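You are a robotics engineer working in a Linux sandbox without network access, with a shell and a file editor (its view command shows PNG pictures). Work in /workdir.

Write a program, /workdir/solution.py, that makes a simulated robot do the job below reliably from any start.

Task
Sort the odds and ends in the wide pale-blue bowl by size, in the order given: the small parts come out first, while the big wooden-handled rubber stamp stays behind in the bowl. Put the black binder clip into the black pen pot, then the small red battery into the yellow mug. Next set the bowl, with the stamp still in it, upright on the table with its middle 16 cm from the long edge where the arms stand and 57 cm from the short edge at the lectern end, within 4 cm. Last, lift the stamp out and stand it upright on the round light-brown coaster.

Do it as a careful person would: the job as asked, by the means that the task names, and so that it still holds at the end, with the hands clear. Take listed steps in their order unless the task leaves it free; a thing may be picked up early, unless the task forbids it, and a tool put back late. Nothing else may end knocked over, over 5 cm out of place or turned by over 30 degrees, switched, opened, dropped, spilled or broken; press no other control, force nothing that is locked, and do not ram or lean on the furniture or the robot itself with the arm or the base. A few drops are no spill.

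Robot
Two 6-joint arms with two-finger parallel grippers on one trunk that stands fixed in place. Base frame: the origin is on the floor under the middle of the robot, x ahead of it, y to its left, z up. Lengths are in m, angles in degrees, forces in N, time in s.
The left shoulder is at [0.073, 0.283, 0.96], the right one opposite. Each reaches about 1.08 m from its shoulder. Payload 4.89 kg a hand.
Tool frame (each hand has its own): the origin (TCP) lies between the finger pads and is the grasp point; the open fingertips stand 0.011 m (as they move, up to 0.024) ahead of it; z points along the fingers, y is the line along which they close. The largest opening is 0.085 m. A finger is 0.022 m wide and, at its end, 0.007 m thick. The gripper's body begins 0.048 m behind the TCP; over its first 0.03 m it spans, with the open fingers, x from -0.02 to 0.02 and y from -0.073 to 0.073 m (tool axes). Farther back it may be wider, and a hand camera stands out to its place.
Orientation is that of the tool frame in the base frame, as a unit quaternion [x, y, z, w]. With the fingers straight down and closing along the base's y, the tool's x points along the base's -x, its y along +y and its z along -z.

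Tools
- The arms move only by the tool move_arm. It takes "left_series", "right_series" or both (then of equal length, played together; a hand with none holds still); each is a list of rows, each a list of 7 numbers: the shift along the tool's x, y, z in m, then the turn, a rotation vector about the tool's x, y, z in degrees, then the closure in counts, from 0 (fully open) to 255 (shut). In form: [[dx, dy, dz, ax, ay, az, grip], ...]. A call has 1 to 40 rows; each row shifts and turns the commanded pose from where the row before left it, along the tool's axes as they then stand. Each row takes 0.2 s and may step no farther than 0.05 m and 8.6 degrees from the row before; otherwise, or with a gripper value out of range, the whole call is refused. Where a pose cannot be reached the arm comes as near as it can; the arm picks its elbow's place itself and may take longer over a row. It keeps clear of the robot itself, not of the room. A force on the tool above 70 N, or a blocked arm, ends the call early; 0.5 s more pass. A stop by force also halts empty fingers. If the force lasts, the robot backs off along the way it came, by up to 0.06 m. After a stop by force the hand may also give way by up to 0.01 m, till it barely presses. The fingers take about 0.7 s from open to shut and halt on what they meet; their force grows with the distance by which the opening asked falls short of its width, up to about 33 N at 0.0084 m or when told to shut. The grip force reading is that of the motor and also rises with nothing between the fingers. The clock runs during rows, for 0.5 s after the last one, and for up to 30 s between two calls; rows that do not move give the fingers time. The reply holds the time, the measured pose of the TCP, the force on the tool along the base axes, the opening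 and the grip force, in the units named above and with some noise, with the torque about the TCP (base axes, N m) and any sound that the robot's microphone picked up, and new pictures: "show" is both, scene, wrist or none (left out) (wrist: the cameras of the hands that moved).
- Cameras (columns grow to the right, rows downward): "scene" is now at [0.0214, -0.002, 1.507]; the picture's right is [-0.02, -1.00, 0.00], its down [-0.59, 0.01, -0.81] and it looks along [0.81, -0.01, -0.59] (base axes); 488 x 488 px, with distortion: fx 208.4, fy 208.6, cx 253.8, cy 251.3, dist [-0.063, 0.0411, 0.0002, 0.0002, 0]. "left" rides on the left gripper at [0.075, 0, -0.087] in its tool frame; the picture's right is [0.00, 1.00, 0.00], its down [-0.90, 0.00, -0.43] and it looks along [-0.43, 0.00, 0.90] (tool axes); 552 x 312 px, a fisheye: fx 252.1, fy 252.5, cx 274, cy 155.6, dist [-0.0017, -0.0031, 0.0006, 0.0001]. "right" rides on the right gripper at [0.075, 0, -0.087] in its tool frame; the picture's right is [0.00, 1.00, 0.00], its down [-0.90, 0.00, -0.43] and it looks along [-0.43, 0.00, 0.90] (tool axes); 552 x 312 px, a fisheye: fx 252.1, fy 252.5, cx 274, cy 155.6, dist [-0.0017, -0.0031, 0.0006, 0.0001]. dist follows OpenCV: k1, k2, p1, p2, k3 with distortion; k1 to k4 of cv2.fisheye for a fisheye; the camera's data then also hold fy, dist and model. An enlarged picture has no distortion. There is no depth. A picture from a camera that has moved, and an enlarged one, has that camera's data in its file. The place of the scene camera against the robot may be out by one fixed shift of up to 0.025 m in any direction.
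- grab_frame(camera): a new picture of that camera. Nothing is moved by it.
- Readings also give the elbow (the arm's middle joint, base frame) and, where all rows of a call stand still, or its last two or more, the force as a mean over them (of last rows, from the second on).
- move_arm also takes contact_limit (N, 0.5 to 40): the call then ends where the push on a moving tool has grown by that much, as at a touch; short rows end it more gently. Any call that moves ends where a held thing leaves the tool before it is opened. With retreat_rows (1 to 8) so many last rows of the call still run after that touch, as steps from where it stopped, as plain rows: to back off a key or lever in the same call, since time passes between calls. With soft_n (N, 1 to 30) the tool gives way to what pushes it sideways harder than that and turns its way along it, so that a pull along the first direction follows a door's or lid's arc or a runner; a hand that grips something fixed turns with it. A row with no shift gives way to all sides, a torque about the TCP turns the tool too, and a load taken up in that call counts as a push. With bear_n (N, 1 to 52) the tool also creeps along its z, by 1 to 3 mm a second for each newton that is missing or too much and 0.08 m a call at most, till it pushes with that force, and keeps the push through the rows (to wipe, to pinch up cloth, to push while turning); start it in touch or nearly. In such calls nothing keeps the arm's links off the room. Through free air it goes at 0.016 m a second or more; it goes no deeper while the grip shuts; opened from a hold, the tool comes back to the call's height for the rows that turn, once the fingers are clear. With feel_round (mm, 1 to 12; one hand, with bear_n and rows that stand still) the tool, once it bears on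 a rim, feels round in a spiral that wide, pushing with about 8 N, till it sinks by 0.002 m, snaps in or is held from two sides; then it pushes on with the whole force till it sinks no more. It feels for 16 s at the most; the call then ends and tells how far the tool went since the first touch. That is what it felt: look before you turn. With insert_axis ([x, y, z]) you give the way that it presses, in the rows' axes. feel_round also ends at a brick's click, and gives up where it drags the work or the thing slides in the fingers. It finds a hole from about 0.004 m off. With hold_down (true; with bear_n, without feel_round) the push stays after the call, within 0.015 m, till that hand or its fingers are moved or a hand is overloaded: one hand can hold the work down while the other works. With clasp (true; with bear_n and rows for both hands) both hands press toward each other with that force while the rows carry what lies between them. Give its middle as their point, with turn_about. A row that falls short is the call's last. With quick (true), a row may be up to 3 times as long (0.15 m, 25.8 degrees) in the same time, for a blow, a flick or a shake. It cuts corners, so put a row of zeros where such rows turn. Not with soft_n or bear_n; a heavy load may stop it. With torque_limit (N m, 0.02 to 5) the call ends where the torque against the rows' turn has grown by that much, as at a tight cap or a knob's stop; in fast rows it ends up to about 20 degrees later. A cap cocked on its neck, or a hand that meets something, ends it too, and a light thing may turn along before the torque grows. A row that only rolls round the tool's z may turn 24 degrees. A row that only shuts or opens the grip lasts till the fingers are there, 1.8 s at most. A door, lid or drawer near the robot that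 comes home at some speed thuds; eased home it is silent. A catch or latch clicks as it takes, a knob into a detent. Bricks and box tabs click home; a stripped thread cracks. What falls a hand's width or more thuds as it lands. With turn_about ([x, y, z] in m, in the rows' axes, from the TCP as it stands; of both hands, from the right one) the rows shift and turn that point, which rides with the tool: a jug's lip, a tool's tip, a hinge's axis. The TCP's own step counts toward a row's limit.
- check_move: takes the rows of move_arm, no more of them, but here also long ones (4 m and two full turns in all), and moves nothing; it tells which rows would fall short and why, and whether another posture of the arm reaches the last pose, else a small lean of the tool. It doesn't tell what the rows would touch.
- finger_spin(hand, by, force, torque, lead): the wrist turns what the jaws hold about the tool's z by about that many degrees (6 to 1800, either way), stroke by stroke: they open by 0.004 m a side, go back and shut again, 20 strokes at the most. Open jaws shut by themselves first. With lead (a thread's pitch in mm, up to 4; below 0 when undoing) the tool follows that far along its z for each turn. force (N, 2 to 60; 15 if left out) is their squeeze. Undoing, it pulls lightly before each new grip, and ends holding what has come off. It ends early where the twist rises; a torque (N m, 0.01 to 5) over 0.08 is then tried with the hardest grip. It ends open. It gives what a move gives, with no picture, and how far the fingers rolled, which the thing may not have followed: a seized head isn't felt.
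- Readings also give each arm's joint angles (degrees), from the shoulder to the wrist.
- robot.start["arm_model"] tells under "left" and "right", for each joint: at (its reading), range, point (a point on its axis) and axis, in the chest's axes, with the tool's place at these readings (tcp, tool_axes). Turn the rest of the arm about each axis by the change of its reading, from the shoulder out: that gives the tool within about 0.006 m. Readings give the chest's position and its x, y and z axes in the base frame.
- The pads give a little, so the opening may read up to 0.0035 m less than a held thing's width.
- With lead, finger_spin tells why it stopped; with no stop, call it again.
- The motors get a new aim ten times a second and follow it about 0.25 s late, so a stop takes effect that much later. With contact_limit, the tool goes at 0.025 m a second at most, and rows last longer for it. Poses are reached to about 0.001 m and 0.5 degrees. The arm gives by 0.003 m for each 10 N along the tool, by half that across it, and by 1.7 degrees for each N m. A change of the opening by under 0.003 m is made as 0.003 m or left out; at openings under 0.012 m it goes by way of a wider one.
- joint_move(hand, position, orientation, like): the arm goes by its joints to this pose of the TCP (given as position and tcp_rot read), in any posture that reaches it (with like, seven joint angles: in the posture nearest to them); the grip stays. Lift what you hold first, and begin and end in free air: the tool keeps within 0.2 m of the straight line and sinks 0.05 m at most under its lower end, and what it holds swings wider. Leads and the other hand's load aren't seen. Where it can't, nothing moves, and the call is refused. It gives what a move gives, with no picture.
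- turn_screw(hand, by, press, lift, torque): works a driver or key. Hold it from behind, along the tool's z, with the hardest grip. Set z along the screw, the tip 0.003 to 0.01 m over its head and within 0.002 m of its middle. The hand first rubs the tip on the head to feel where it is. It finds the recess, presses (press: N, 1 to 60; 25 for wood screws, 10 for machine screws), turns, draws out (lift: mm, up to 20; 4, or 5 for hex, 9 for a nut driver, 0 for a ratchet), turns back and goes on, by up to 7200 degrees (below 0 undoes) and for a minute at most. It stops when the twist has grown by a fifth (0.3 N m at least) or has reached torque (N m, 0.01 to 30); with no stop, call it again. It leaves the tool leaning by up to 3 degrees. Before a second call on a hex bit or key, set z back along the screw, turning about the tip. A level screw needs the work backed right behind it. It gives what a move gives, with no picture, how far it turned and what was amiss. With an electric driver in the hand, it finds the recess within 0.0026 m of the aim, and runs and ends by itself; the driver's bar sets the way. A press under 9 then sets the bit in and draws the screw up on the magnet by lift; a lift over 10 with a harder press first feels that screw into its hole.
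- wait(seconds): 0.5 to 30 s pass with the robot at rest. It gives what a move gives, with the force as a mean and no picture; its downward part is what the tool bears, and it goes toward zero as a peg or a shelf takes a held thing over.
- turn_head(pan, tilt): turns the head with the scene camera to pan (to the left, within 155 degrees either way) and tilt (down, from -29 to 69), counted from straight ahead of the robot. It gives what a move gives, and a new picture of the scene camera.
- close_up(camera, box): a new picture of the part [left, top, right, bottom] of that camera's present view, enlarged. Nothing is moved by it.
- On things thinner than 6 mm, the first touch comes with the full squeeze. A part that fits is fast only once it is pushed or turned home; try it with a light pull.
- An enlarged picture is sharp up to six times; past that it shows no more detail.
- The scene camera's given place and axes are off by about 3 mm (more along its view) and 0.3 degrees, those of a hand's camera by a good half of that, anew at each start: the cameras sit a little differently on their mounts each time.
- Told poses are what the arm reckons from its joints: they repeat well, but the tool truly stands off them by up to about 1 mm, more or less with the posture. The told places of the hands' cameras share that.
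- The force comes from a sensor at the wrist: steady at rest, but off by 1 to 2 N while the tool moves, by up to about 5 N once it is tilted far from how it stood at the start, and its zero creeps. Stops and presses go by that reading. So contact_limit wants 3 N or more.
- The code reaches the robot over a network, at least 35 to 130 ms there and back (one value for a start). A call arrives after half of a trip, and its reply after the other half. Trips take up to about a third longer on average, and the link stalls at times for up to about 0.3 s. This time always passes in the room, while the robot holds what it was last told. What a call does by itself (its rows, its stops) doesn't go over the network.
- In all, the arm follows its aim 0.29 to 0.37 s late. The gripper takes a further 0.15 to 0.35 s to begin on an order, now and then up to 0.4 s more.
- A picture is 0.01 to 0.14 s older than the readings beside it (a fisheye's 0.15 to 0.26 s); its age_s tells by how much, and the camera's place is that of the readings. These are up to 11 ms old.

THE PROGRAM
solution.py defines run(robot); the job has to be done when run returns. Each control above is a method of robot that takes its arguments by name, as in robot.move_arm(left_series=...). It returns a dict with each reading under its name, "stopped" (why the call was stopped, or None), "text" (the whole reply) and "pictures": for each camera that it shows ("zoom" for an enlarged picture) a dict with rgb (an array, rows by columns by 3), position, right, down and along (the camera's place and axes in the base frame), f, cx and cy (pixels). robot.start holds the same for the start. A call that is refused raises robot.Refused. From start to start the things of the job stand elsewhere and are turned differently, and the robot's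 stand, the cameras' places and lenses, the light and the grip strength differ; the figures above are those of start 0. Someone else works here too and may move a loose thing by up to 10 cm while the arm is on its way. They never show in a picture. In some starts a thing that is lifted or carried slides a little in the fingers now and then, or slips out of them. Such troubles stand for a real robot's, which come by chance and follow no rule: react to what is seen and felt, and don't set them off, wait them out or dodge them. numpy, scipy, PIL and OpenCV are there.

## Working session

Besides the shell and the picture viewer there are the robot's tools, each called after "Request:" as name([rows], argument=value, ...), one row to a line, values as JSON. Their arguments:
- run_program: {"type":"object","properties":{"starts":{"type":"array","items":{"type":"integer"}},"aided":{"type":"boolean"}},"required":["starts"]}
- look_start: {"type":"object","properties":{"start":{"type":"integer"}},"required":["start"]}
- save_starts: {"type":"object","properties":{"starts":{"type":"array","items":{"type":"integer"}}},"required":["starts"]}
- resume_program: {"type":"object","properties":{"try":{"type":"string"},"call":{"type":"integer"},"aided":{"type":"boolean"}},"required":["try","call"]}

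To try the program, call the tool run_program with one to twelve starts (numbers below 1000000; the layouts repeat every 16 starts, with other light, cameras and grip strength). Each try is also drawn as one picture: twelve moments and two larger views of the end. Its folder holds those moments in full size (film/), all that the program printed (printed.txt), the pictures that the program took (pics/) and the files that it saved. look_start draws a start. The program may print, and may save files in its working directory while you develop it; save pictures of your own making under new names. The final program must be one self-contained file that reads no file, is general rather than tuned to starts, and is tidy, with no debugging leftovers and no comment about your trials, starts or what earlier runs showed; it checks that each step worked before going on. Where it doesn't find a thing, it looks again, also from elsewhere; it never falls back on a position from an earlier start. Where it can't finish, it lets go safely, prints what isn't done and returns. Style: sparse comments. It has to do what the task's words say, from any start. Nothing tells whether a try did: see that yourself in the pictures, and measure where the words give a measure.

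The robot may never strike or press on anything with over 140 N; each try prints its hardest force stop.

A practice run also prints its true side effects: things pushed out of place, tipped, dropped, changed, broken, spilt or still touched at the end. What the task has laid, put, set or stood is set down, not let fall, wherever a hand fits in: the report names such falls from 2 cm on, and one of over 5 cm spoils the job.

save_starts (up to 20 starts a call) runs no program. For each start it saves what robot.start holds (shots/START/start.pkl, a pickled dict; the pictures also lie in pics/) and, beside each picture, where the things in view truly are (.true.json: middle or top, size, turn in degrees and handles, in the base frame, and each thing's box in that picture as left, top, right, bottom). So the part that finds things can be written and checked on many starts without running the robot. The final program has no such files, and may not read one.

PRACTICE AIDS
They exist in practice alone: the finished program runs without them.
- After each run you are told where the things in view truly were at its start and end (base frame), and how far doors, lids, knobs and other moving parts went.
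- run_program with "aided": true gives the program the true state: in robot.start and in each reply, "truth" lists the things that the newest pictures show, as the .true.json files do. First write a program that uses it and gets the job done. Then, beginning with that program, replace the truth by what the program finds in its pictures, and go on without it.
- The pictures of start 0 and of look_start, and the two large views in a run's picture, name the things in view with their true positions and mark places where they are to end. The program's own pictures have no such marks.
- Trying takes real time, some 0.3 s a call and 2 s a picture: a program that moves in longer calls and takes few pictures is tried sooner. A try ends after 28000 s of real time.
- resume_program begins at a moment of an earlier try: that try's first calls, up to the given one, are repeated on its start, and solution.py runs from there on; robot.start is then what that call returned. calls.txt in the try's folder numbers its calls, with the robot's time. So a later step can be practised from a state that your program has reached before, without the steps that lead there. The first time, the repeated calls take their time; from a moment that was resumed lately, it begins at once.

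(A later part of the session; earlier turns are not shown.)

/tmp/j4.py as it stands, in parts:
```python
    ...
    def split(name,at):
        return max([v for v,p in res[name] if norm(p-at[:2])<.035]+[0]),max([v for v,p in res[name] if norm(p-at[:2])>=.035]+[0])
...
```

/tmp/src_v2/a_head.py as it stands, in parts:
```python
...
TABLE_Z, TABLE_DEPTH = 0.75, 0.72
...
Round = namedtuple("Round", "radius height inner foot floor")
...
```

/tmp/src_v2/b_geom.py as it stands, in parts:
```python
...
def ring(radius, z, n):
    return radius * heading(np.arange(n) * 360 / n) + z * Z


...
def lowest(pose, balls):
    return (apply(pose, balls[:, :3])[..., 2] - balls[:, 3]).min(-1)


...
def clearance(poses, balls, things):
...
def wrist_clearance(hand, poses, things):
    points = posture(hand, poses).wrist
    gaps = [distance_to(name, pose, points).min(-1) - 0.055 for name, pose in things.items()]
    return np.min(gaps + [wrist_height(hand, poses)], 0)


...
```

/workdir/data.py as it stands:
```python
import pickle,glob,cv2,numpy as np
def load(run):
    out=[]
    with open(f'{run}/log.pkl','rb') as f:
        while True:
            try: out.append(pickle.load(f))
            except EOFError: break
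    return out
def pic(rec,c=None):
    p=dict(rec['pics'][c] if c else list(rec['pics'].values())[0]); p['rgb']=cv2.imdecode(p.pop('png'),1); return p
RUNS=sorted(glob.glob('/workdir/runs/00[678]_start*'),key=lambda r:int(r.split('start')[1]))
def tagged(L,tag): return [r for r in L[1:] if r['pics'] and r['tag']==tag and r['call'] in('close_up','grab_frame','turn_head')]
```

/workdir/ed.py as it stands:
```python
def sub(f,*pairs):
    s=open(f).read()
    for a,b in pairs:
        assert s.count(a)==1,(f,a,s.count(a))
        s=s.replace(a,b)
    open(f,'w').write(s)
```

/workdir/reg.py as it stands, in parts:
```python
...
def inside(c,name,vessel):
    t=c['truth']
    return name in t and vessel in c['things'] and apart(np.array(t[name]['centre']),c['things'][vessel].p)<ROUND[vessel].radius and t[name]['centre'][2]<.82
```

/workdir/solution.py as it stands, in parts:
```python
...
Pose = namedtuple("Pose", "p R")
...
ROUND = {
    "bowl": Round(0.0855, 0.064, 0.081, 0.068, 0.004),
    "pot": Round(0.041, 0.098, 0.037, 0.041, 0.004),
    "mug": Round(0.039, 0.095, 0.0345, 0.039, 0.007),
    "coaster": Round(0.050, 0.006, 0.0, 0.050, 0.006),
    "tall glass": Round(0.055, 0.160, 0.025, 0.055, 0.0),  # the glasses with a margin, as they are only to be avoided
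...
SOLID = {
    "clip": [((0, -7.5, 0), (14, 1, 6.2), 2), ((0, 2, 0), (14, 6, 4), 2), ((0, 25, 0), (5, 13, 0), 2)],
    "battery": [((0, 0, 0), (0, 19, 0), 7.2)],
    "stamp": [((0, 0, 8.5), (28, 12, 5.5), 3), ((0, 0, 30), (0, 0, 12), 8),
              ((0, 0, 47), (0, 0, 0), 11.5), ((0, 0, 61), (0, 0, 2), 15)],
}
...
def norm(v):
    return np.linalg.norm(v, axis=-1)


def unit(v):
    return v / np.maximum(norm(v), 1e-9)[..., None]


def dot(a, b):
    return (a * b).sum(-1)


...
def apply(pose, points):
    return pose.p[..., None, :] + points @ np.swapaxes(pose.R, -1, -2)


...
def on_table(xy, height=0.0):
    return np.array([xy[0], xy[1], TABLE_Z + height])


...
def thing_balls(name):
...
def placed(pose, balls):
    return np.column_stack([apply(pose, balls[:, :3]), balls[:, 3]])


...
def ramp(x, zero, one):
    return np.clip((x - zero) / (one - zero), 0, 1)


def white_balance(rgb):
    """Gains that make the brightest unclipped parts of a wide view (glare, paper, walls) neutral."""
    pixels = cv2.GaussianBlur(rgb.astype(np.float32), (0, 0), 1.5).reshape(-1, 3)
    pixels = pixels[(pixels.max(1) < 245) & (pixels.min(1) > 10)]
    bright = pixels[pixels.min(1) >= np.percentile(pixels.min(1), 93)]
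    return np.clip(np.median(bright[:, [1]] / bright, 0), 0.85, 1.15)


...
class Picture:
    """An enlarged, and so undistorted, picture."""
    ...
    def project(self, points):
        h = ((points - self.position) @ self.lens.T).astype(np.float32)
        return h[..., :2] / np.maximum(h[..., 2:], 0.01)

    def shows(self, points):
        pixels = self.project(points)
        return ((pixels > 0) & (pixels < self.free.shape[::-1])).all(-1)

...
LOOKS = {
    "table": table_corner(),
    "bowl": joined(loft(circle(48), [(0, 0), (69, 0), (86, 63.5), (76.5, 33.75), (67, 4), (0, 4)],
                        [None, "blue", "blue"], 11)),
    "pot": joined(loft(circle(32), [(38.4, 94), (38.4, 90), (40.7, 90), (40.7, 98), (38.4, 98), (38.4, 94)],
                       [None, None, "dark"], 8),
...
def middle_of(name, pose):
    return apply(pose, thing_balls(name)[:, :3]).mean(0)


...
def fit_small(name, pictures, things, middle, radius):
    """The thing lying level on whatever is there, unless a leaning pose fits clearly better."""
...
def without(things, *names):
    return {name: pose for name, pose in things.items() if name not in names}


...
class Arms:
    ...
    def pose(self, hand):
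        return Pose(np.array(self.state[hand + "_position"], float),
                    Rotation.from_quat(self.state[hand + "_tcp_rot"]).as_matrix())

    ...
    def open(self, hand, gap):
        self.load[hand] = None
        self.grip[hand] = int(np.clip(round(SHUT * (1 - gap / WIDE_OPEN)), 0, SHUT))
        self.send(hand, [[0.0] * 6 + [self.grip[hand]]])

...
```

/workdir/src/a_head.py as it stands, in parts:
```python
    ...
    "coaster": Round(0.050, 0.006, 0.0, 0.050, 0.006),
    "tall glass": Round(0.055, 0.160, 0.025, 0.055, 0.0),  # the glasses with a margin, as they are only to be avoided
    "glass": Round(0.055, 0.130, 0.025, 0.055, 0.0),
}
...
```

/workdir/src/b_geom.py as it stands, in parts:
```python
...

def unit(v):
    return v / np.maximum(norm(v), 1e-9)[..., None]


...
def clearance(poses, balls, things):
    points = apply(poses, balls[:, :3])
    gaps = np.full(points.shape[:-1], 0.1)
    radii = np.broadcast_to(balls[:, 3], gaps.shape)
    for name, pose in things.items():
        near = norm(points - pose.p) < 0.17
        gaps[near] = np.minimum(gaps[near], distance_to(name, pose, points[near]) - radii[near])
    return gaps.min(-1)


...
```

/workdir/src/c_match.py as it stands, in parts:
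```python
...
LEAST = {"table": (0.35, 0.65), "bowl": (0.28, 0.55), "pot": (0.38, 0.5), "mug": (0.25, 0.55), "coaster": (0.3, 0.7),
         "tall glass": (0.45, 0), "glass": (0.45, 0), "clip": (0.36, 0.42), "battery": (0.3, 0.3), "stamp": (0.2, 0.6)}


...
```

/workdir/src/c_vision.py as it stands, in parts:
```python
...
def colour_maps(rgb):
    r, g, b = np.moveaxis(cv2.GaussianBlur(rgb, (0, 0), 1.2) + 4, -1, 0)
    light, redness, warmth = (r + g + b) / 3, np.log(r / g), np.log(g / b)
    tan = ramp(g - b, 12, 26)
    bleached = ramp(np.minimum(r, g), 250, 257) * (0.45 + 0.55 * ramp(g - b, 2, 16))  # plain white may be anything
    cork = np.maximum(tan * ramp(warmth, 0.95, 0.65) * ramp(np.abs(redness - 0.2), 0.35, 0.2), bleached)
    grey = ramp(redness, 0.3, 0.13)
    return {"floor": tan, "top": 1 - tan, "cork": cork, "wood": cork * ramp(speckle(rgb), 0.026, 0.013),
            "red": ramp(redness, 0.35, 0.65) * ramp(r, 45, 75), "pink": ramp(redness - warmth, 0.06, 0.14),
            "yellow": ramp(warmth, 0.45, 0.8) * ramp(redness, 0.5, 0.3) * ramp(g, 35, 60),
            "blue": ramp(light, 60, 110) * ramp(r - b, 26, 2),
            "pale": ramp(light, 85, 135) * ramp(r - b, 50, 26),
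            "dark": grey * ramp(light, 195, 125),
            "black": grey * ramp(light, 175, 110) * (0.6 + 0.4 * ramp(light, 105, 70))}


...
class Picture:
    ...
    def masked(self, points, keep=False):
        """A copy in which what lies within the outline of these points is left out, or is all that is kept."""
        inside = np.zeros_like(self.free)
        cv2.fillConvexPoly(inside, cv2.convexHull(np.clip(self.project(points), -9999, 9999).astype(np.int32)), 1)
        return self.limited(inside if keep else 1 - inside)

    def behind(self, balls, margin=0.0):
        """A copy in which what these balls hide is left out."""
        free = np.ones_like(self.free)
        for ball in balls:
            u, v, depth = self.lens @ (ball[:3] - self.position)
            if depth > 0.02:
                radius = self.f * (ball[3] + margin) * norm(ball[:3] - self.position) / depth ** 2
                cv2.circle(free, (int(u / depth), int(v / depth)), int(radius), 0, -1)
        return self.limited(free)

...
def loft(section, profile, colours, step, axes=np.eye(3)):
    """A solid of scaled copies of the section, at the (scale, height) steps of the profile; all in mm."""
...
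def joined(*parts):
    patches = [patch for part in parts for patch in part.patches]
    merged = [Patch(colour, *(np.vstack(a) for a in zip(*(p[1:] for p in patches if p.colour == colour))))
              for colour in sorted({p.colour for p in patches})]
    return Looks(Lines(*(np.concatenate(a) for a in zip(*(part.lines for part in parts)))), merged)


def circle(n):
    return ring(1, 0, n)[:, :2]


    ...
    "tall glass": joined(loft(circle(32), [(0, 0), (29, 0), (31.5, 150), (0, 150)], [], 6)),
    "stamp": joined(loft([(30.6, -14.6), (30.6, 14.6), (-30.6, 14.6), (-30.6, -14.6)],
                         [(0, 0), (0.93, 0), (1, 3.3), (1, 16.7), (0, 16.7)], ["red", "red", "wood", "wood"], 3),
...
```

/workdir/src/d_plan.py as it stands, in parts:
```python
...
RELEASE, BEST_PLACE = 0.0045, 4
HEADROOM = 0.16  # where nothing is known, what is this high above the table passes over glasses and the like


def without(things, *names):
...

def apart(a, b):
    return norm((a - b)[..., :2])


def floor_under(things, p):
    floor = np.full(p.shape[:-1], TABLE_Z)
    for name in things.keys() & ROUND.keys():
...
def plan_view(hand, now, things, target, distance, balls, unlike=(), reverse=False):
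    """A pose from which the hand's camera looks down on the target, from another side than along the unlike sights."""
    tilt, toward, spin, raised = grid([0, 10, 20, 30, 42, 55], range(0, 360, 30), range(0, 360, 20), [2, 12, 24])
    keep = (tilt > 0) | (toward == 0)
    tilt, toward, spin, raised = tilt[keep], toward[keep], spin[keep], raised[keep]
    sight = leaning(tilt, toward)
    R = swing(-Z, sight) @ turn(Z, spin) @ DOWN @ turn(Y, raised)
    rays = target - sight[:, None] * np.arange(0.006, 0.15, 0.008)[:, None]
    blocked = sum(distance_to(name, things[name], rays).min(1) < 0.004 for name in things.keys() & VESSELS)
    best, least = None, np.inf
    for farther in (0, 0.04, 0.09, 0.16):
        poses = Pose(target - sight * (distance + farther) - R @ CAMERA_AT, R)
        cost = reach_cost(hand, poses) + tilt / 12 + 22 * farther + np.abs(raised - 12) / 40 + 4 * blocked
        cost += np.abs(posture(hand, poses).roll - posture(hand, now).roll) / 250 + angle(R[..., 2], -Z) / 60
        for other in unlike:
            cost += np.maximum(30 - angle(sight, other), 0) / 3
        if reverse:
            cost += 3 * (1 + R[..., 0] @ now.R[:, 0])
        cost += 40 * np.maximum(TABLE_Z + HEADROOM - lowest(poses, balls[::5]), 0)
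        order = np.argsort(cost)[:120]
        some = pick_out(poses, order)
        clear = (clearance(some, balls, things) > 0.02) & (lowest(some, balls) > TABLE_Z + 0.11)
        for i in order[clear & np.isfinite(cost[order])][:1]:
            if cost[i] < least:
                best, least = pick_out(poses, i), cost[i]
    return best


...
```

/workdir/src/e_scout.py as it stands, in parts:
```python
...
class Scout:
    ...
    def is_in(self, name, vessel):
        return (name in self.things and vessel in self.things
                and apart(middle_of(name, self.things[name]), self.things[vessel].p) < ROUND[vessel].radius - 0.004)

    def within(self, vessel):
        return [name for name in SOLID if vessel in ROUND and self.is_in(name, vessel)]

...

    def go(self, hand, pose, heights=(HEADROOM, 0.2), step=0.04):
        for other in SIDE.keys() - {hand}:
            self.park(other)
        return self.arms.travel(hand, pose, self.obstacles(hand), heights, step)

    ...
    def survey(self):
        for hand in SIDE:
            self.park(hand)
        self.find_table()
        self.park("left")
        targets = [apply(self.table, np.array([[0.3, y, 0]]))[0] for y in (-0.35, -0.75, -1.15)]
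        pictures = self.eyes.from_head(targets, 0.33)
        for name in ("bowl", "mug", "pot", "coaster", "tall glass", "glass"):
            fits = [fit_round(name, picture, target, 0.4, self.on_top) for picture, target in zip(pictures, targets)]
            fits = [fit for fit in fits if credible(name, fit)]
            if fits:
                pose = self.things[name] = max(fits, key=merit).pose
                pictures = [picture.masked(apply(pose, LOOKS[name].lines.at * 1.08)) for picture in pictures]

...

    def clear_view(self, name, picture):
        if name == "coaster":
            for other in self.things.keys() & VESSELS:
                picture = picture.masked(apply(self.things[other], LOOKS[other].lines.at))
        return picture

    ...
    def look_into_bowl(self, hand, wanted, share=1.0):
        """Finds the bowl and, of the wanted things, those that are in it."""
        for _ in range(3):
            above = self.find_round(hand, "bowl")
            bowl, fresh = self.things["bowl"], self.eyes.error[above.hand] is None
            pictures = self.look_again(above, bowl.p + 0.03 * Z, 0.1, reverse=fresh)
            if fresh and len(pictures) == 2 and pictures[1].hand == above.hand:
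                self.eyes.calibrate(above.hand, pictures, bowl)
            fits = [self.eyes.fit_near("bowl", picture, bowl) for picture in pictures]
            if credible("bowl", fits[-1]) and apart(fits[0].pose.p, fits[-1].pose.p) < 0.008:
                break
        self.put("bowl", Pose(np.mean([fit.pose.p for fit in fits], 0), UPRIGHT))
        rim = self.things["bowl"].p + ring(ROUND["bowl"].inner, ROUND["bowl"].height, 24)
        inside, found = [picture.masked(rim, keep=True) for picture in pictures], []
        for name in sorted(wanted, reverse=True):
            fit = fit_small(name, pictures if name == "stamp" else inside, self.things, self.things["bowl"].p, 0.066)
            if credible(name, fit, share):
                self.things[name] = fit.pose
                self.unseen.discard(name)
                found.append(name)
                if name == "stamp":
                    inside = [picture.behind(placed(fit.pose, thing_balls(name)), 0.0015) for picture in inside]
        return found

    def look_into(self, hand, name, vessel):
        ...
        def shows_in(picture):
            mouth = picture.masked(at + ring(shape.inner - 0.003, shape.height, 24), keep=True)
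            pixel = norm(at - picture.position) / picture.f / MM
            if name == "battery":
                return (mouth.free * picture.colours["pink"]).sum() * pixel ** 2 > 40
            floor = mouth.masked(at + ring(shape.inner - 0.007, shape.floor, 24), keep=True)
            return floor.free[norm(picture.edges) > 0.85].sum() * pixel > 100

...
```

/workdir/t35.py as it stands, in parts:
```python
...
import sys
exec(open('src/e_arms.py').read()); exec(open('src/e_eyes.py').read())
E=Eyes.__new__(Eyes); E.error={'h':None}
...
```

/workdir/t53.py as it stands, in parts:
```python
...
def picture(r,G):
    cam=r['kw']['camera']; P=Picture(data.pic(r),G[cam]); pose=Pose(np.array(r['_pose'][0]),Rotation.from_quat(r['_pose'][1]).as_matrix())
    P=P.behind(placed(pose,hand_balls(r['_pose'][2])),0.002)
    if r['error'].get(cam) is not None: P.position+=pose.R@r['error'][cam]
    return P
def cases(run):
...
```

```bash
cd /workdir && grep -l "look_at .* battery" runs/*/out.txt | tr '\n' ' '; echo; for f in $(grep -l "look_at .* battery" runs/0[1-3]*/out.txt); do echo $f; grep -B3 -A3 "look_at .* battery" $f | grep -E "battery (ok|NO)|look_at" | cut -c1-120 | uniq | head -14; done | head -150
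```

```text
runs/014_start2/out.txt runs/015_start0/out.txt runs/015_start6/out.txt runs/015_start8/out.txt runs/016_start10/out.txt runs/016_start11/out.txt runs/016_start12/out.txt runs/016_start9/out.txt runs/025_start15/out.txt runs/025_start32/out.txt runs/025_start34/out.txt runs/025_start37/out.txt runs/025_start41/out.txt runs/032_start118/out.txt runs/041_start142/out.txt 
runs/014_start2/out.txt
       52 battery ok  0.46 0.61 [0.668, -0.161, 0.757] tilt 0 err [1.2, -0.0, 0.2]
129.7 #52 look_at right battery
       56 battery ok  0.39 0.74 [0.666, -0.162, 0.757] tilt 0 err [-0.6, -1.2, 0.2]
runs/015_start0/out.txt
       149 battery ok  0.56 0.63 [0.796, -0.186, 0.757] tilt 0 err [1.0, -0.4, 0.2]
366.3 #149 look_at right battery
       153 battery ok  0.47 0.73 [0.796, -0.187, 0.757] tilt 0 err [1.2, -0.7, 0.2]
runs/015_start6/out.txt
       87 battery ok  0.56 0.55 [0.707, -0.186, 0.757] tilt 0 err [-1.1, -1.4, 0.2]
199.3 #87 look_at right battery
       91 battery ok  0.57 0.67 [0.707, -0.187, 0.757] tilt 0 err [-0.5, -1.7, 0.2]
runs/015_start8/out.txt
       68 battery ok  0.64 0.63 [0.779, -0.215, 0.757] tilt 0 err [1.2, 0.2, 0.2]
161.4 #68 look_at right battery
       72 battery ok  0.48 0.75 [0.779, -0.214, 0.757] tilt 0 err [1.0, 0.7, 0.2]
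       83 battery ok  0.63 0.60 [0.779, -0.213, 0.757] tilt 0 err [1.9, 1.7, 0.2]
190.1 #83 look_at right battery
       87 battery ok  0.48 0.75 [0.778, -0.213, 0.757] tilt 0 err [1.5, 1.6, 0.2]
runs/016_start10/out.txt
       66 battery ok  0.59 0.57 [0.733, -0.178, 0.757] tilt 0 err [1.1, -0.4, 0.2]
156.2 #66 look_at right battery
       70 battery ok  0.47 0.72 [0.733, -0.179, 0.757] tilt 0 err [1.0, -0.5, 0.2]
runs/016_start11/out.txt
       66 battery NO  0.41 0.00 [0.857, 0.062, 0.761] tilt 0 err [82.8, 285.8, 4.2]
       68 battery ok  0.53 0.64 [0.774, -0.224, 0.757] tilt 0 err [-0.3, 0.0, 0.2]
169.5 #68 look_at right battery
       72 battery ok  0.57 0.95 [0.773, -0.224, 0.757] tilt 0 err [-0.6, 0.1, 0.2]
runs/016_start12/out.txt
       66 battery ok  0.51 0.80 [0.76, -0.066, 0.757] tilt 0 err [0.0, 1.5, 0.2]
155.1 #66 look_at right battery
       70 battery ok  0.53 0.84 [0.76, -0.067, 0.757] tilt 0 err [0.1, 0.7, 0.2]
runs/016_start9/out.txt
       67 battery ok  0.54 0.56 [0.81, -0.154, 0.757] tilt 0 err [1.0, -1.6, 0.2]
163.1 #67 look_at right battery
       71 battery ok  0.57 0.73 [0.809, -0.154, 0.757] tilt 0 err [0.3, -2.0, 0.2]
runs/025_start15/out.txt
       64 battery ok  0.71 0.67 [0.698, -0.247, 0.757] tilt 0 err [1.0, -1.6, 0.2]
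155.1 #64 look_at right battery
       68 battery ok  0.54 0.86 [0.697, -0.247, 0.757] tilt 0 err [0.2, -1.8, 0.2]
runs/025_start32/out.txt
       63 battery ok  0.62 0.62 [0.786, -0.23, 0.757] tilt 0 err [1.4, -0.1, 0.2]
155.0 #63 look_at right battery
       67 battery ok  0.48 0.78 [0.786, -0.229, 0.757] tilt 0 err [1.2, 0.5, 0.2]
runs/025_start34/out.txt
       68 battery ok  0.55 0.54 [0.67, -0.241, 0.757] tilt 0 err [0.5, -2.2, 0.2]
164.8 #68 look_at right battery
       72 battery ok  0.49 0.62 [0.67, -0.241, 0.757] tilt 0 err [0.2, -1.5, 0.2]
       78 battery ok  0.59 0.52 [0.671, -0.241, 0.757] tilt 0 err [0.8, -2.3, 0.2]
183.3 #78 look_at right battery
       82 battery ok  0.39 0.60 [0.671, -0.241, 0.757] tilt 0 err [1.1, -1.6, 0.2]
runs/025_start37/out.txt
       71 battery ok  0.44 0.49 [0.674, 0.028, 0.757] tilt 0 err [-0.7, 1.2, 0.2]
166.0 #71 look_at left battery
       75 battery NO  0.31 0.43 [0.674, 0.027, 0.757] tilt 0 err [-0.9, 0.2, 0.2]
       75 battery ok  0.31 0.43 [0.674, 0.027, 0.757] tilt 0 err [-0.9, 0.2, 0.2]
runs/025_start41/out.txt
       75 battery NO  0.19 0.00 [0.877, 0.004, 0.761] tilt 0 err [78.4, 115.3, 4.2]
       75 battery NO  0.34 0.00 [0.904, -0.01, 0.774] tilt 125 err [104.8, 101.1, 17.0]
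       77 battery ok  0.65 0.54 [0.797, -0.112, 0.757] tilt 0 err [-1.9, -1.3, 0.2]
179.6 #77 look_at right battery
       81 battery ok  0.57 0.73 [0.798, -0.113, 0.757] tilt 0 err [-1.1, -1.7, 0.2]
       93 battery NO  0.21 0.00 [0.877, 0.005, 0.761] tilt 0 err [17.3, 137.7, 4.2]
       95 battery ok  0.71 0.60 [0.859, -0.134, 0.757] tilt 0 err [-1.4, -0.7, 0.2]
219.9 #95 look_at right battery
       99 battery ok  0.51 0.90 [0.859, -0.134, 0.757] tilt 0 err [-1.1, -0.9, 0.2]
runs/032_start118/out.txt
       59 battery NO  0.56 0.00 [0.671, -0.325, 0.757] tilt 0 err [-87.7, -336.8, 0.2]
       59 battery NO  0.49 0.00 [0.618, -0.342, 0.764] tilt 0 err [-141.0, -353.9, 7.2]
       61 battery ok  0.65 0.68 [0.76, 0.013, 0.757] tilt 0 err [1.4, 0.8, 0.2]
146.0 #61 look_at right battery
       65 battery ok  0.52 0.71 [0.76, 0.012, 0.757] tilt 0 err [1.0, -0.1, 0.2]
```

```bash
cd /workdir && cat > /tmp/r1.py <<'EOF'
import data,numpy as np,cv2,glob,pickle
from solution import *
def gains(L):
    return {c:white_balance(data.pic(L[0],c)['rgb']) for c in L[0]['pics']}
out=[]
for run in 'runs/014_start2 runs/015_start0 runs/015_start6 runs/015_start8 runs/016_start10 runs/016_start11 runs/016_start12 runs/016_start9 runs/025_start15 runs/025_start32 runs/025_start34 runs/025_start37 runs/025_start41 runs/032_start118 runs/041_start142'.split():
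    try: L=data.load(run)
    except Exception as e: print(run,e); continue
    G=gains(data.load('runs/040_start142')) if '041' in run else gains(L)
    R=[r for r in L if r['call']=='close_up' and r['tag'].startswith('look_at') and r['tag'].endswith('battery')]
    for a,b in zip(R[::2],R[1::2]):
        out.append(dict(run=run,n=b['n'],pics=[data.pic(a),data.pic(b)],gains=G[a['kw']['camera']],things={k:Pose(*v) for k,v in b['things'].items() if k in ROUND or k in SOLID},true=None if '041' in run else np.array(b['truth']['battery']['centre']),error=b['error']))
pickle.dump(out,open('/tmp/open.pkl','wb')); print(len(out))
EOF
PYTHONPATH=.:$PYTHONPATH python /tmp/r1.py; cat > /tmp/r2.py <<'EOF'
import numpy as np,cv2,pickle
from solution import *
O=pickle.load(open('/tmp/open.pkl','rb')); tiles=[]
def meet(ps):
    A=np.zeros((3,3));b=np.zeros(3)
    for d in ps:
        z=np.array(d['along']); M=np.eye(3)-np.outer(z,z); A+=M; b+=M@d['position']
    return on_table(np.linalg.solve(A,b))
for o in O:
    ps=[Picture(d,o['gains']) for d in o['pics']]
    place=on_table(o['true']) if o['true'] is not None else meet(o['pics'])
    f=fit_small('battery',ps,without(o['things'],'battery'),place,0.055); st=[]
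    for p in ps:
        pa=LOOKS['battery'].patches[0]; at=apply(f.pose,pa.at); nz=pa.normal@f.pose.R.T; k=dot(unit(p.position-at),nz)>.5
        uv=p.project(at[k]); rgb=cv2.remap(cv2.GaussianBlur(p.rgb,(0,0),1.2)+4,uv[None,:,0],uv[None,:,1],1)[0] if k.any() else np.ones((1,3)); r,g,b=rgb.T; m=np.log(r/g)>.45
        st.append((np.median(rgb[m],0).round().tolist(),np.median(np.log(r/g)[m]).round(2),np.median(np.log(g/b)[m]).round(2)) if m.any() else None)
    print(o['run'][5:],o['n'],'T' if o['true'] is not None else 'F','%.2f %.2f'%f[1:],*[s and '%s red %.2f warm %.2f'%s for s in st],sep=' | ')
    p=ps[0]; u,v=p.project(f.pose.p[None])[0].astype(int); h=120
    tiles.append(cv2.resize(cv2.copyMakeBorder(p.rgb.astype(np.uint8),h,h,h,h,0)[max(v,0):max(v,0)+2*h,max(u,0):max(u,0)+2*h],(200,200)))
tiles+=[0*tiles[0]]*(-len(tiles)%8)
cv2.imwrite('v/r2.png',np.vstack([np.hstack(tiles[i:i+8]) for i in range(0,len(tiles),8)])[...,::-1])
EOF
PYTHONPATH=.:$PYTHONPATH python /tmp/r2.py
```

```text
31
014_start2 | 56 | T | 0.48 0.74 | [201.0, 70.0, 67.0] red 1.07 warm 0.06 | [194.0, 71.0, 66.0] red 1.04 warm 0.07
015_start0 | 153 | T | 0.46 0.72 | [246.0, 78.0, 71.0] red 1.14 warm 0.10 | [244.0, 86.0, 77.0] red 1.05 warm 0.09
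015_start6 | 91 | T | 0.58 0.63 | [225.0, 89.0, 84.0] red 0.95 warm 0.08 | [229.0, 71.0, 63.0] red 1.15 warm 0.12
015_start8 | 72 | T | 0.44 0.75 | [236.0, 86.0, 88.0] red 0.96 warm 0.01 | [240.0, 97.0, 96.0] red 0.93 warm 0.01
015_start8 | 87 | T | 0.45 0.75 | [236.0, 83.0, 83.0] red 1.03 warm 0.00 | [226.0, 92.0, 90.0] red 0.93 warm 0.00
016_start10 | 70 | T | 0.49 0.74 | [235.0, 90.0, 83.0] red 0.93 warm 0.07 | [248.0, 110.0, 103.0] red 0.80 warm 0.08
016_start11 | 72 | T | 0.59 0.94 | [213.0, 69.0, 64.0] red 1.12 warm 0.07 | [213.0, 71.0, 67.0] red 1.10 warm 0.07
016_start12 | 70 | T | 0.52 0.83 | [216.0, 85.0, 78.0] red 0.92 warm 0.03 | [189.0, 61.0, 59.0] red 1.14 warm 0.04
016_start9 | 71 | T | 0.59 0.75 | [206.0, 73.0, 73.0] red 1.01 warm 0.03 | [226.0, 97.0, 94.0] red 0.87 warm 0.04
025_start15 | 68 | T | 0.62 0.86 | [242.0, 90.0, 82.0] red 0.99 warm 0.06 | [230.0, 83.0, 76.0] red 1.02 warm 0.08
025_start32 | 67 | T | 0.47 0.78 | [226.0, 86.0, 83.0] red 0.91 warm 0.04 | [239.0, 96.0, 91.0] red 0.94 warm 0.04
025_start34 | 72 | T | 0.49 0.61 | [232.0, 88.0, 84.0] red 0.97 warm 0.05 | [194.0, 66.0, 63.0] red 1.06 warm 0.04
025_start34 | 82 | T | 0.38 0.60 | [218.0, 80.0, 77.0] red 1.01 warm 0.05 | [226.0, 89.0, 82.0] red 0.95 warm 0.06
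025_start37 | 75 | T | 0.30 0.44 | [239.0, 90.0, 84.0] red 0.96 warm 0.06 | [229.0, 80.0, 77.0] red 0.98 warm 0.06
025_start41 | 81 | T | 0.56 0.70 | [232.0, 79.0, 74.0] red 1.11 warm 0.05 | [218.0, 74.0, 68.0] red 1.07 warm 0.08
025_start41 | 99 | T | 0.47 0.89 | [247.0, 87.0, 81.0] red 1.04 warm 0.05 | [254.0, 88.0, 81.0] red 1.07 warm 0.10
032_start118 | 65 | T | 0.57 0.71 | [192.0, 60.0, 56.0] red 1.13 warm 0.05 | [185.0, 61.0, 57.0] red 1.04 warm 0.04
041_start142 | 71 | F | 0.17 0.00 | None | None
041_start142 | 80 | F | 0.08 0.06 | [85.0, 54.0, 43.0] red 0.45 warm 0.25 | None
041_start142 | 99 | F | 0.16 0.96 | [117.0, 31.0, 26.0] red 1.33 warm 0.18 | None
041_start142 | 107 | F | 0.26 0.47 | [81.0, 45.0, 27.0] red 0.59 warm 0.52 | [116.0, 67.0, 45.0] red 0.55 warm 0.43
041_start142 | 111 | F | 0.30 0.45 | [118.0, 67.0, 41.0] red 0.53 warm 0.44 | [77.0, 43.0, 26.0] red 0.58 warm 0.51
041_start142 | 121 | F | 0.10 0.24 | None | [71.0, 45.0, 33.0] red 0.46 warm 0.29
041_start142 | 129 | F | 0.43 0.40 | [98.0, 54.0, 35.0] red 0.52 warm 0.34 | [105.0, 60.0, 41.0] red 0.55 warm 0.37
041_start142 | 133 | F | 0.29 0.68 | [126.0, 72.0, 43.0] red 0.56 warm 0.51 | [123.0, 71.0, 45.0] red 0.57 warm 0.47
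041_start142 | 145 | F | 0.24 0.46 | [81.0, 45.0, 28.0] red 0.55 warm 0.45 | [114.0, 65.0, 43.0] red 0.55 warm 0.43
041_start142 | 149 | F | 0.23 0.60 | None | None
041_start142 | 153 | F | 0.24 0.42 | [89.0, 51.0, 32.0] red 0.56 warm 0.42 | [68.0, 38.0, 22.0] red 0.57 warm 0.51
041_start142 | 159 | F | 0.24 0.48 | [94.0, 53.0, 33.0] red 0.55 warm 0.44 | [106.0, 60.0, 40.0] red 0.55 warm 0.34
041_start142 | 165 | F | 0.28 0.68 | None | [104.0, 57.0, 34.0] red 0.59 warm 0.47
041_start142 | 169 | F | 0.12 0.80 | None | None/tmp/r2.py:15: RuntimeWarning: invalid value encountered in divide
  uv=p.project(at[k]); rgb=cv2.remap(cv2.GaussianBlur(p.rgb,(0,0),1.2)+4,uv[None,:,0],uv[None,:,1],1)[0] if k.any() else np.ones((1,3)); r,g,b=rgb.T; m=np.log(r/g)>.45
/tmp/r2.py:16: RuntimeWarning: invalid value encountered in divide
  st.append((np.median(rgb[m],0).round().tolist(),np.median(np.log(r/g)[m]).round(2),np.median(np.log(g/b)[m]).round(2)) if m.any() else None)
```

View /workdir/v/r2.png

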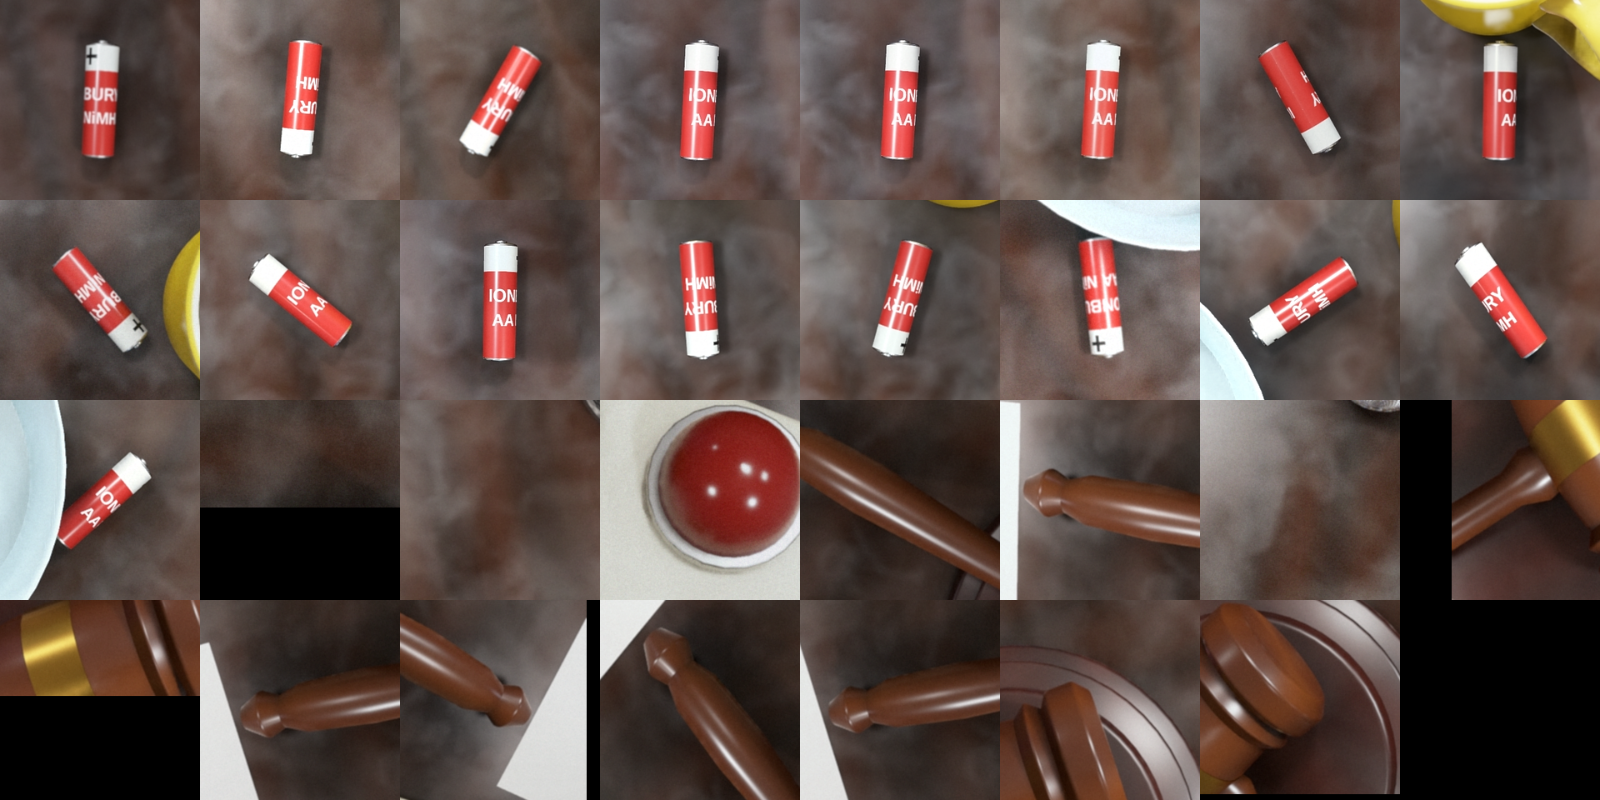

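```bash
cd /workdir && cat > /tmp/r3.py <<'EOF'
import data,numpy as np,cv2,glob,pickle,subprocess
from solution import *
runs=subprocess.run("grep -l 'stamp ok .* tilt [1-9][0-9]' runs/0[123]*/out.txt",shell=True,capture_output=True,text=True).stdout.split()
tiles=[]; keep=[]
for run in [r[:-8] for r in runs]:
    try: L=data.load(run); G={c:white_balance(data.pic(L[0],c)['rgb']) for c in L[0]['pics']}
    except Exception: continue
    n=0
    for r,nx in zip(L,L[1:]):
        if r['call']=='close_up' and r['kw']['camera']!='scene' and 'stamp' in nx['things'] and (r['truth'].get('stamp',{}).get('tilt') or 0)>40 and r['tag'].startswith(('look_at','look_into_bowl')):
            pose=Pose(*nx['things']['stamp'])
            if norm(middle_of('stamp',pose)-r['truth']['stamp']['centre'])>.03 or pose.R[2,2]>.8: continue
            p=Picture(data.pic(r),G[r['kw']['camera']])
            pa=[q for q in LOOKS['stamp'].patches if q.colour=='red'][0]; at=apply(pose,pa.at); k=dot(unit(p.position-at),pa.normal@pose.R.T)>.3
            if k.sum()<5 or not p.shows(at).all(): continue
            uv=p.project(at[k]); rgb=cv2.remap(cv2.GaussianBlur(p.rgb,(0,0),1.2)+4,uv[None,:,0],uv[None,:,1],1)[0]; R,g,b=rgb.T
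            red,warm=np.log(R/g),np.log(g/b)
            print(run,r['n'],k.sum(),np.median(rgb,0).round(),'old %.2f new %.2f'%((ramp(red,.35,.65)*ramp(R,45,75)).mean(),(ramp(red-warm,.22,.45)*ramp(R,45,75)).mean()),np.median(red-warm).round(2))
            n+=1
            if n>2: break
EOF
PYTHONPATH=.:$PYTHONPATH python /tmp/r3.py
```

```text
runs/012_start23 177 17 [94. 30. 30.] old 1.00 new 1.00 1.18
runs/014_start5 156 17 [122.  40.  39.] old 1.00 new 1.00 1.09
runs/015_start3 146 17 [152.  50.  48.] old 0.94 new 0.94 1.06
runs/015_start6 163 18 [101.  30.  26.] old 0.91 new 0.90 1.1
runs/015_start6 180 18 [90. 26. 23.] old 0.89 new 0.89 1.08
runs/015_start8 159 18 [120.  40.  40.] old 0.94 new 0.94 1.1
runs/016_start11 145 18 [54. 17. 16.] old 0.32 new 0.32 1.05
runs/016_start11 162 18 [107.  31.  29.] old 0.96 new 1.00 1.17
runs/016_start9 131 17 [64. 18. 13.] old 0.61 new 0.61 0.94
runs/025_start37 188 17 [65. 20. 19.] old 0.65 new 0.65 1.11
runs/025_start38 167 17 [78. 26. 26.] old 0.90 new 0.90 1.04
runs/025_start38 184 18 [66. 23. 21.] old 0.59 new 0.59 0.97
runs/025_start44 141 17 [112.  35.  35.] old 1.00 new 1.00 1.15
```

```bash
cd /workdir && cat > /tmp/e3.py <<'EOF'
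import ed
ed.sub('src/c_vision.py',
('''            "red": ramp(redness, 0.35, 0.65) * ramp(r, 45, 75), "pink": ramp(redness - warmth, 0.06, 0.14),
''','''            "red": ramp(redness - warmth, 0.22, 0.45) * ramp(r, 45, 75), "pink": ramp(redness - warmth, 0.06, 0.14),
'''),
('''    def behind(self, balls, margin=0.0):
''','''    def inside(self, rim):
        """A copy of what lies within a vessel's rim, where no wood is and even a washed-out red is telling."""
        other = self.masked(rim, keep=True)
        other.colours = {**self.colours, "red": self.colours["pink"]}
        return other

    def behind(self, balls, margin=0.0):
'''),
('''    "stamp": joined(loft([(30.6''','''    "jug": joined(loft(circle(32), [(0, 0), (52, 0), (59, 48), (45, 165), (50, 204), (0, 204)], [], 8)),
    "stamp": joined(loft([(30.6'''))
ed.sub('src/a_head.py',
('''    "tall glass": Round(0.055, 0.160, 0.025, 0.055, 0.0),  # the glasses with a margin, as they are only to be avoided
''','''    "jug": Round(0.125, 0.225, 0.025, 0.125, 0.0),  # jug and glasses with a margin, as they are only to be avoided
    "tall glass": Round(0.055, 0.160, 0.025, 0.055, 0.0),
'''))
ed.sub('src/c_match.py',
('''         "tall glass": (0.45, 0), "glass": (0.45, 0), "clip": (0.36, 0.42), "battery": (0.3, 0.3), "stamp": (0.2, 0.6)}
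''','''         "jug": (0.45, 0), "tall glass": (0.45, 0), "glass": (0.45, 0),
         "clip": (0.36, 0.42), "battery": (0.3, 0.3), "stamp": (0.2, 0.6)}
'''))
ed.sub('src/b_geom.py',
('''def unit(v):
''','''def apart(a, b):
    return norm((a - b)[..., :2])


def unit(v):
'''),
('''        near = norm(points - pose.p) < 0.17
''','''        near = apart(points, pose.p) < 0.19
'''))
ed.sub('src/d_plan.py',
('''def apart(a, b):
    return norm((a - b)[..., :2])


''',''),
('''HEADROOM = 0.16  # where nothing is known, what is this high above the table passes over glasses and the like
''','''HEADROOM = 0.16  # where nothing is known, what is this high above the table passes over glasses and the like
TRAVEL_HEIGHTS = (HEADROOM, 0.2, 0.25)
'''),
('''        clear = (clearance(some, balls, things) > 0.02) & (lowest(some, balls) > TABLE_Z + 0.11)
''','''        room = np.minimum(clearance(some, balls, things), wrist_clearance(hand, some, things))
        clear = (room > 0.02) & (lowest(some, balls) > TABLE_Z + 0.11)
'''))
ed.sub('src/e_arms.py',('heights=(HEADROOM, 0.2)','heights=TRAVEL_HEIGHTS'))
ed.sub('src/e_scout.py',('heights=(HEADROOM, 0.2)','heights=TRAVEL_HEIGHTS'),
('''"coaster", "tall glass", "glass"):''','''"coaster", "jug", "tall glass", "glass"):'''),
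('''        inside, found = [picture.masked(rim, keep=True) for picture in pictures], []
''','''        inside, found = [picture.inside(rim) for picture in pictures], []
'''),
('''            mouth = picture.masked(at + ring(shape.inner - 0.003, shape.height, 24), keep=True)
''','''            mouth = picture.inside(at + ring(shape.inner - 0.003, shape.height, 24))
'''),
('''(mouth.free * picture.colours["pink"])''','''(mouth.free * mouth.colours["red"])'''))
EOF
PYTHONPATH=. python /tmp/e3.py && ./build.sh && awk 'length>120' solution.py; PYTHONPATH=.:$PYTHONPATH python /tmp/r2.py 2>/dev/null | cut -c1-45; cat t53.py; cat t50.py
```

```text
1748 solution.py
014_start2 | 56 | T | 0.48 0.81 | [201.0, 70.
015_start0 | 153 | T | 0.46 0.78 | [245.0, 76
015_start6 | 91 | T | 0.58 0.74 | [238.0, 96.
015_start8 | 72 | T | 0.44 0.83 | [236.0, 85.
015_start8 | 87 | T | 0.44 0.84 | [237.0, 81.
016_start10 | 70 | T | 0.50 0.81 | [235.0, 92
016_start11 | 72 | T | 0.59 0.96 | [213.0, 69
016_start12 | 70 | T | 0.52 0.90 | [216.0, 76
016_start9 | 71 | T | 0.59 0.82 | [206.0, 74.
025_start15 | 68 | T | 0.62 0.89 | [242.0, 90
025_start32 | 67 | T | 0.47 0.85 | [227.0, 87
025_start34 | 72 | T | 0.49 0.72 | [233.0, 94
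025_start34 | 82 | T | 0.38 0.65 | [215.0, 77
025_start37 | 75 | T | 0.30 0.53 | [240.0, 93
025_start41 | 81 | T | 0.56 0.76 | [231.0, 79
025_start41 | 99 | T | 0.48 0.91 | [247.0, 87
032_start118 | 65 | T | 0.57 0.79 | [192.0, 6
041_start142 | 71 | F | 0.20 0.00 | None | No
041_start142 | 80 | F | 0.33 0.00 | None | No
041_start142 | 99 | F | 0.15 0.54 | [144.0, 4
041_start142 | 107 | F | 0.26 0.00 | [32.0, 2
041_start142 | 111 | F | 0.24 0.04 | [57.0, 3
041_start142 | 121 | F | 0.24 0.00 | None | N
041_start142 | 129 | F | 0.08 0.51 | None | N
041_start142 | 133 | F | 0.27 0.04 | [95.0, 5
041_start142 | 145 | F | 0.24 0.01 | [88.0, 5
041_start142 | 149 | F | 0.33 0.16 | [54.0, 3
041_start142 | 153 | F | 0.24 0.00 | [89.0, 5
041_start142 | 159 | F | 0.25 0.01 | [91.0, 5
041_start142 | 165 | F | 0.15 0.52 | None | N
041_start142 | 169 | F | 0.19 0.43 | [64.0, 3
import glob,sys,numpy as np,data
from multiprocessing import Pool
from solution import *
def picture(r,G):
    cam=r['kw']['camera']; P=Picture(data.pic(r),G[cam]); pose=Pose(np.array(r['_pose'][0]),Rotation.from_quat(r['_pose'][1]).as_matrix())
    P=P.behind(placed(pose,hand_balls(r['_pose'][2])),0.002)
    if r['error'].get(cam) is not None: P.position+=pose.R@r['error'][cam]
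    return P
def cases(run):
    L=data.load(run); G={c:white_balance(data.pic(L[0],c)['rgb']) for c in L[0]['pics']}; st=L[0]['reply']; prev=None; out=[]
    for i,r in enumerate(L[:-1]):
        if 'left_position' in r['reply']: st=r['reply']
        if r['call']!='close_up' or r['kw']['camera']=='scene': continue
        c=r['kw']['camera']; r['_pose']=st[c+'_position'],st[c+'_tcp_rot'],st[c+'_finger_gap']; r['error']=L[i+1]['error']; tag=r['tag'].split()
        if tag[:1]==['look_into_bowl'] and prev['tag'].startswith('find_round'): out.append(('bowl',prev,r,L[i+1]))
        if tag[:1]==['look_at'] and tag[-1]=='stamp' and prev['tag']==r['tag'] and not prev.get('_second'): r['_second']=True; out.append(('open',prev,r,L[i+1]))
        prev=r
    return [(run,G,*c) for c in out]
def job(a):
    run,G,kind,r0,r1,nx=a; ps=[picture(r,G) for r in (r0,r1)]; things={k:Pose(*v) for k,v in nx['things'].items() if k in ROUND}; t=r1['truth']['stamp']
    if kind=='bowl': mid,rad=things['bowl'].p,0.066
    else:
        d=data.pic(r0); P=ps[0]; ray=np.linalg.solve(P.lens,[P.free.shape[1]/2,P.free.shape[0]/2,1]); mid=P.position+ray*(0.77-P.position[2])/ray[2]; mid,rad=on_table(mid),0.055
    f=fit_small('stamp',ps,things,mid,rad); e=apply(f.pose,np.array([[0,0,.0385]]))[0]-t['centre']
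    return f"{run[5:]} {r1['n']} {r1['kw']['camera']} {kind} {'ok' if credible('stamp',f) else 'NO'} {f.outline:.2f} {f.colour:.2f} tilt {angle(f.pose.R[:,2],Z):.0f} err {(e*1e3).round()} {'TRUE' if norm(e)<.008 else ''}"
if __name__=='__main__':
    C=[c for r in sys.argv[1:] for c in cases(r)]
    with Pool(2) as pool:
        for l in pool.imap(job,C): print(l,flush=True)
import json,cv2,numpy as np,sys
from solution import *
def raw(run,n):
    d=json.load(open(f'runs/{run}/pics/{n:03d}_zoom.json')); d['rgb']=cv2.imread(f'runs/{run}/pics/{n:03d}_zoom.png')[...,::-1].copy(); return d
def gains(run,c): return white_balance(cv2.imread(f'runs/{run}/pics/000_{c}.png')[...,::-1])
def aligned(run,n,c,bowl):
    P=Picture(raw(run,n),gains(run,c)); f=refine(LOOKS['bowl'],[P],single(bowl),0.008,FLOATS); P.position-=f.pose.p-bowl.p; return P
if __name__=='__main__':
    run='034_start142'; bowl=Pose(on_table((.849,-.003)),UPRIGHT); stamp=Pose(on_table((.88,-.007),.004),UPRIGHT)
    for c,ns in (('right',(66,69)),('right',(77,80)),('left',(182,184))):
        ps=[aligned(run,n,c,bowl) for n in ns]; rim=bowl.p+ring(.081,.064,24)
        ins=[p.masked(rim,keep=True).behind(placed(stamp,thing_balls('stamp')),.0015) for p in ps]
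        for tip in (90,-90):
            f=refine(LOOKS['battery'],ins,single(Pose(np.array([.833,-.055,.779]),turn(X,float(tip)))),0.002,FLOATS)
            print(c,ns,tip,f.pose.p.round(4),round(f.outline,2),round(f.colour,2),[[round(float(v[0]),2) for v in match(LOOKS['battery'],[p],single(f.pose),.0003)[1:]] for p in ins])
        for p in ins:
            e=unit((p.position-f.pose.p)*[1,1,0]); uv=p.project(f.pose.p+.007*e+np.arange(-12,20,6)[:,None]*MM*Z).astype(int); print('   off axis',angle(p.position-f.pose.p,Z).round(),cv2.GaussianBlur(p.rgb,(0,0),2)[uv[:,1],uv[:,0]].round().astype(int).tolist())
        f=fit_small('battery',ins,{'bowl':bowl,'stamp':stamp},bowl.p,0.066); print('  search',f.pose.p.round(4),f.pose.R[:,1].round(2),round(f.outline,2),round(f.colour,2))
```

```bash
cd /workdir && cat > t55.py <<'EOF'
import glob,sys,pickle,numpy as np,data
from multiprocessing import Pool
from solution import *
from t53 import picture,cases
def one(a):
    run,G,kind,r0,r1,nx=a
    things={k:Pose(*v) for k,v in nx['things'].items() if k in ROUND or k=='stamp'}; t=r1['truth'].get('battery')
    if kind!='bowl' or t is None or 'stamp' not in things: return None
    ps=[picture(r,G) for r in (r0,r1)]; mid=things['bowl'].p; rim=mid+ring(.081,.064,24)
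    there=apart(np.array(t['centre']),mid)<.075 and t['centre'][2]<.8; out=[run[5:],r1['n'],there]
    for mode in (0,1):
        ins=[(p.inside(rim) if mode else p.masked(rim,keep=True)).behind(placed(things['stamp'],thing_balls('stamp')),.0015) for p in ps]
        f=fit_small('battery',ins,things,mid,.066); out.append((round(float(f.outline),2),round(float(f.colour),2),((f.pose.p-t['centre'])*1e3).round(1)))
    return out
def job(run):
    C=[c for c in cases(run) if c[2]=='bowl']; R=[]; seen=[0,0]
    for c in C:
        t=c[4]['truth'].get('battery'); there=t is not None and apart(np.array(t['centre']),np.array(c[5]['things']['bowl'][0]))<.075
        seen[int(there)]+=1
        if seen[int(there)]<=(4 if there else 1): R.append(one(c))
    return [r for r in R if r]
if __name__=='__main__':
    runs=[r for r in sorted(glob.glob('runs/0[34][0-9]_start*')+glob.glob('runs/025_start*')) if glob.glob(r+'/log.pkl') and '030_' not in r and '041_' not in r and 'truth' in open(r+'/out.txt').read()]
    with Pool(2) as pool: R=[x for o in pool.map(job,runs,1) for x in o]
    pickle.dump(R,open('/tmp/t55.pkl','wb'))
    for there in (True,False):
        for m in (3,4):
            S=[r[m] for r in R if r[2]==there]; q=lambda v:np.percentile(v,[0,5,50,95,100]).round(2)
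            print(there,m,len(S),'outline',q([s[0] for s in S]),'colour',q([s[1] for s in S]),'err',q([norm(s[2][:2]) for s in S]))
    for r in R:
        if (r[2] and (norm(r[4][2][:2])>3.5 or r[4][1]<.5)) or (not r[2] and r[4][1]>.15): print(r)
EOF
PYTHONPATH=.:$PYTHONPATH timeout 575 python t55.py
```

```text
True 3 80 outline [0.4  0.43 0.53 0.62 0.65] colour [0.59 0.64 0.74 0.81 0.84] err [0.1  0.56 1.41 3.69 5.09]
True 4 80 outline [0.35 0.42 0.52 0.62 0.65] colour [0.78 0.88 0.97 0.99 0.99] err [0.1  0.44 1.41 3.51 5.13]
False 3 33 outline [0.2  0.22 0.28 0.37 0.39] colour [0. 0. 0. 0. 0.] err [133.79 149.07 309.79 414.98 431.41]
False 4 33 outline [0.05 0.21 0.28 0.36 0.39] colour [0.   0.   0.   0.   0.56] err [133.79 149.07 309.79 408.62 421.7 ]
['025_start37', 17, True, (0.48, 0.8, array([-1.7,  4.8, -5.6])), (0.47, 0.99, array([-1.8,  4.8, -5.5]))]
['025_start41', 56, True, (0.52, 0.75, array([-3.6, -0.8,  2.8])), (0.52, 0.96, array([-3.6, -0.8,  2.5]))]
['035_start138', 48, True, (0.45, 0.64, array([-3.4, -1.7,  0.2])), (0.45, 0.88, array([-3.4, -1.7,  0.2]))]
['040_start138', 41, True, (0.44, 0.64, array([-3.2, -2. ,  0.2])), (0.44, 0.88, array([-3.3, -1.9,  0.2]))]
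['040_start274', 60, np.False_, (0.37, 0.0, array([207. , 378.5,   8.3])), (0.05, 0.56, array([154.8, 376.1,  16.2]))]
```

```bash
cd /workdir && cat > /tmp/e4.py <<'EOF'
import ed
ed.sub('src/c_match.py',('"battery": (0.3, 0.3)','"battery": (0.28, 0.35)'))
ed.sub('src/e_scout.py',
('''    def clear_view(self, name, picture):
        if name == "coaster":
''','''    def mouth(self, vessel, inset=0.0):
        return self.things[vessel].p + ring(ROUND[vessel].inner - inset, ROUND[vessel].height, 24)

    def clear_view(self, name, picture):
        if name == "battery" and self.is_in(name, "bowl"):
            return picture.inside(self.mouth("bowl"))
        if name == "coaster":
'''),
('''        rim = self.things["bowl"].p + ring(ROUND["bowl"].inner, ROUND["bowl"].height, 24)
        inside, found = [picture.inside(rim) for picture in pictures], []
''','''        inside, found = [picture.inside(self.mouth("bowl")) for picture in pictures], []
'''),
('''            mouth = picture.inside(at + ring(shape.inner - 0.003, shape.height, 24))
''','''            within = picture.inside(self.mouth(vessel, 0.003))
'''),
('(mouth.free * mouth.colours["red"])','(within.free * within.colours["red"])'),
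('floor = mouth.masked(','floor = within.masked('))
EOF
PYTHONPATH=. python /tmp/e4.py && ./build.sh && awk 'length>120' solution.py; ./build.sh dev_log dev_resume2
```

```text
1752 solution.py
1860 solution.py
```

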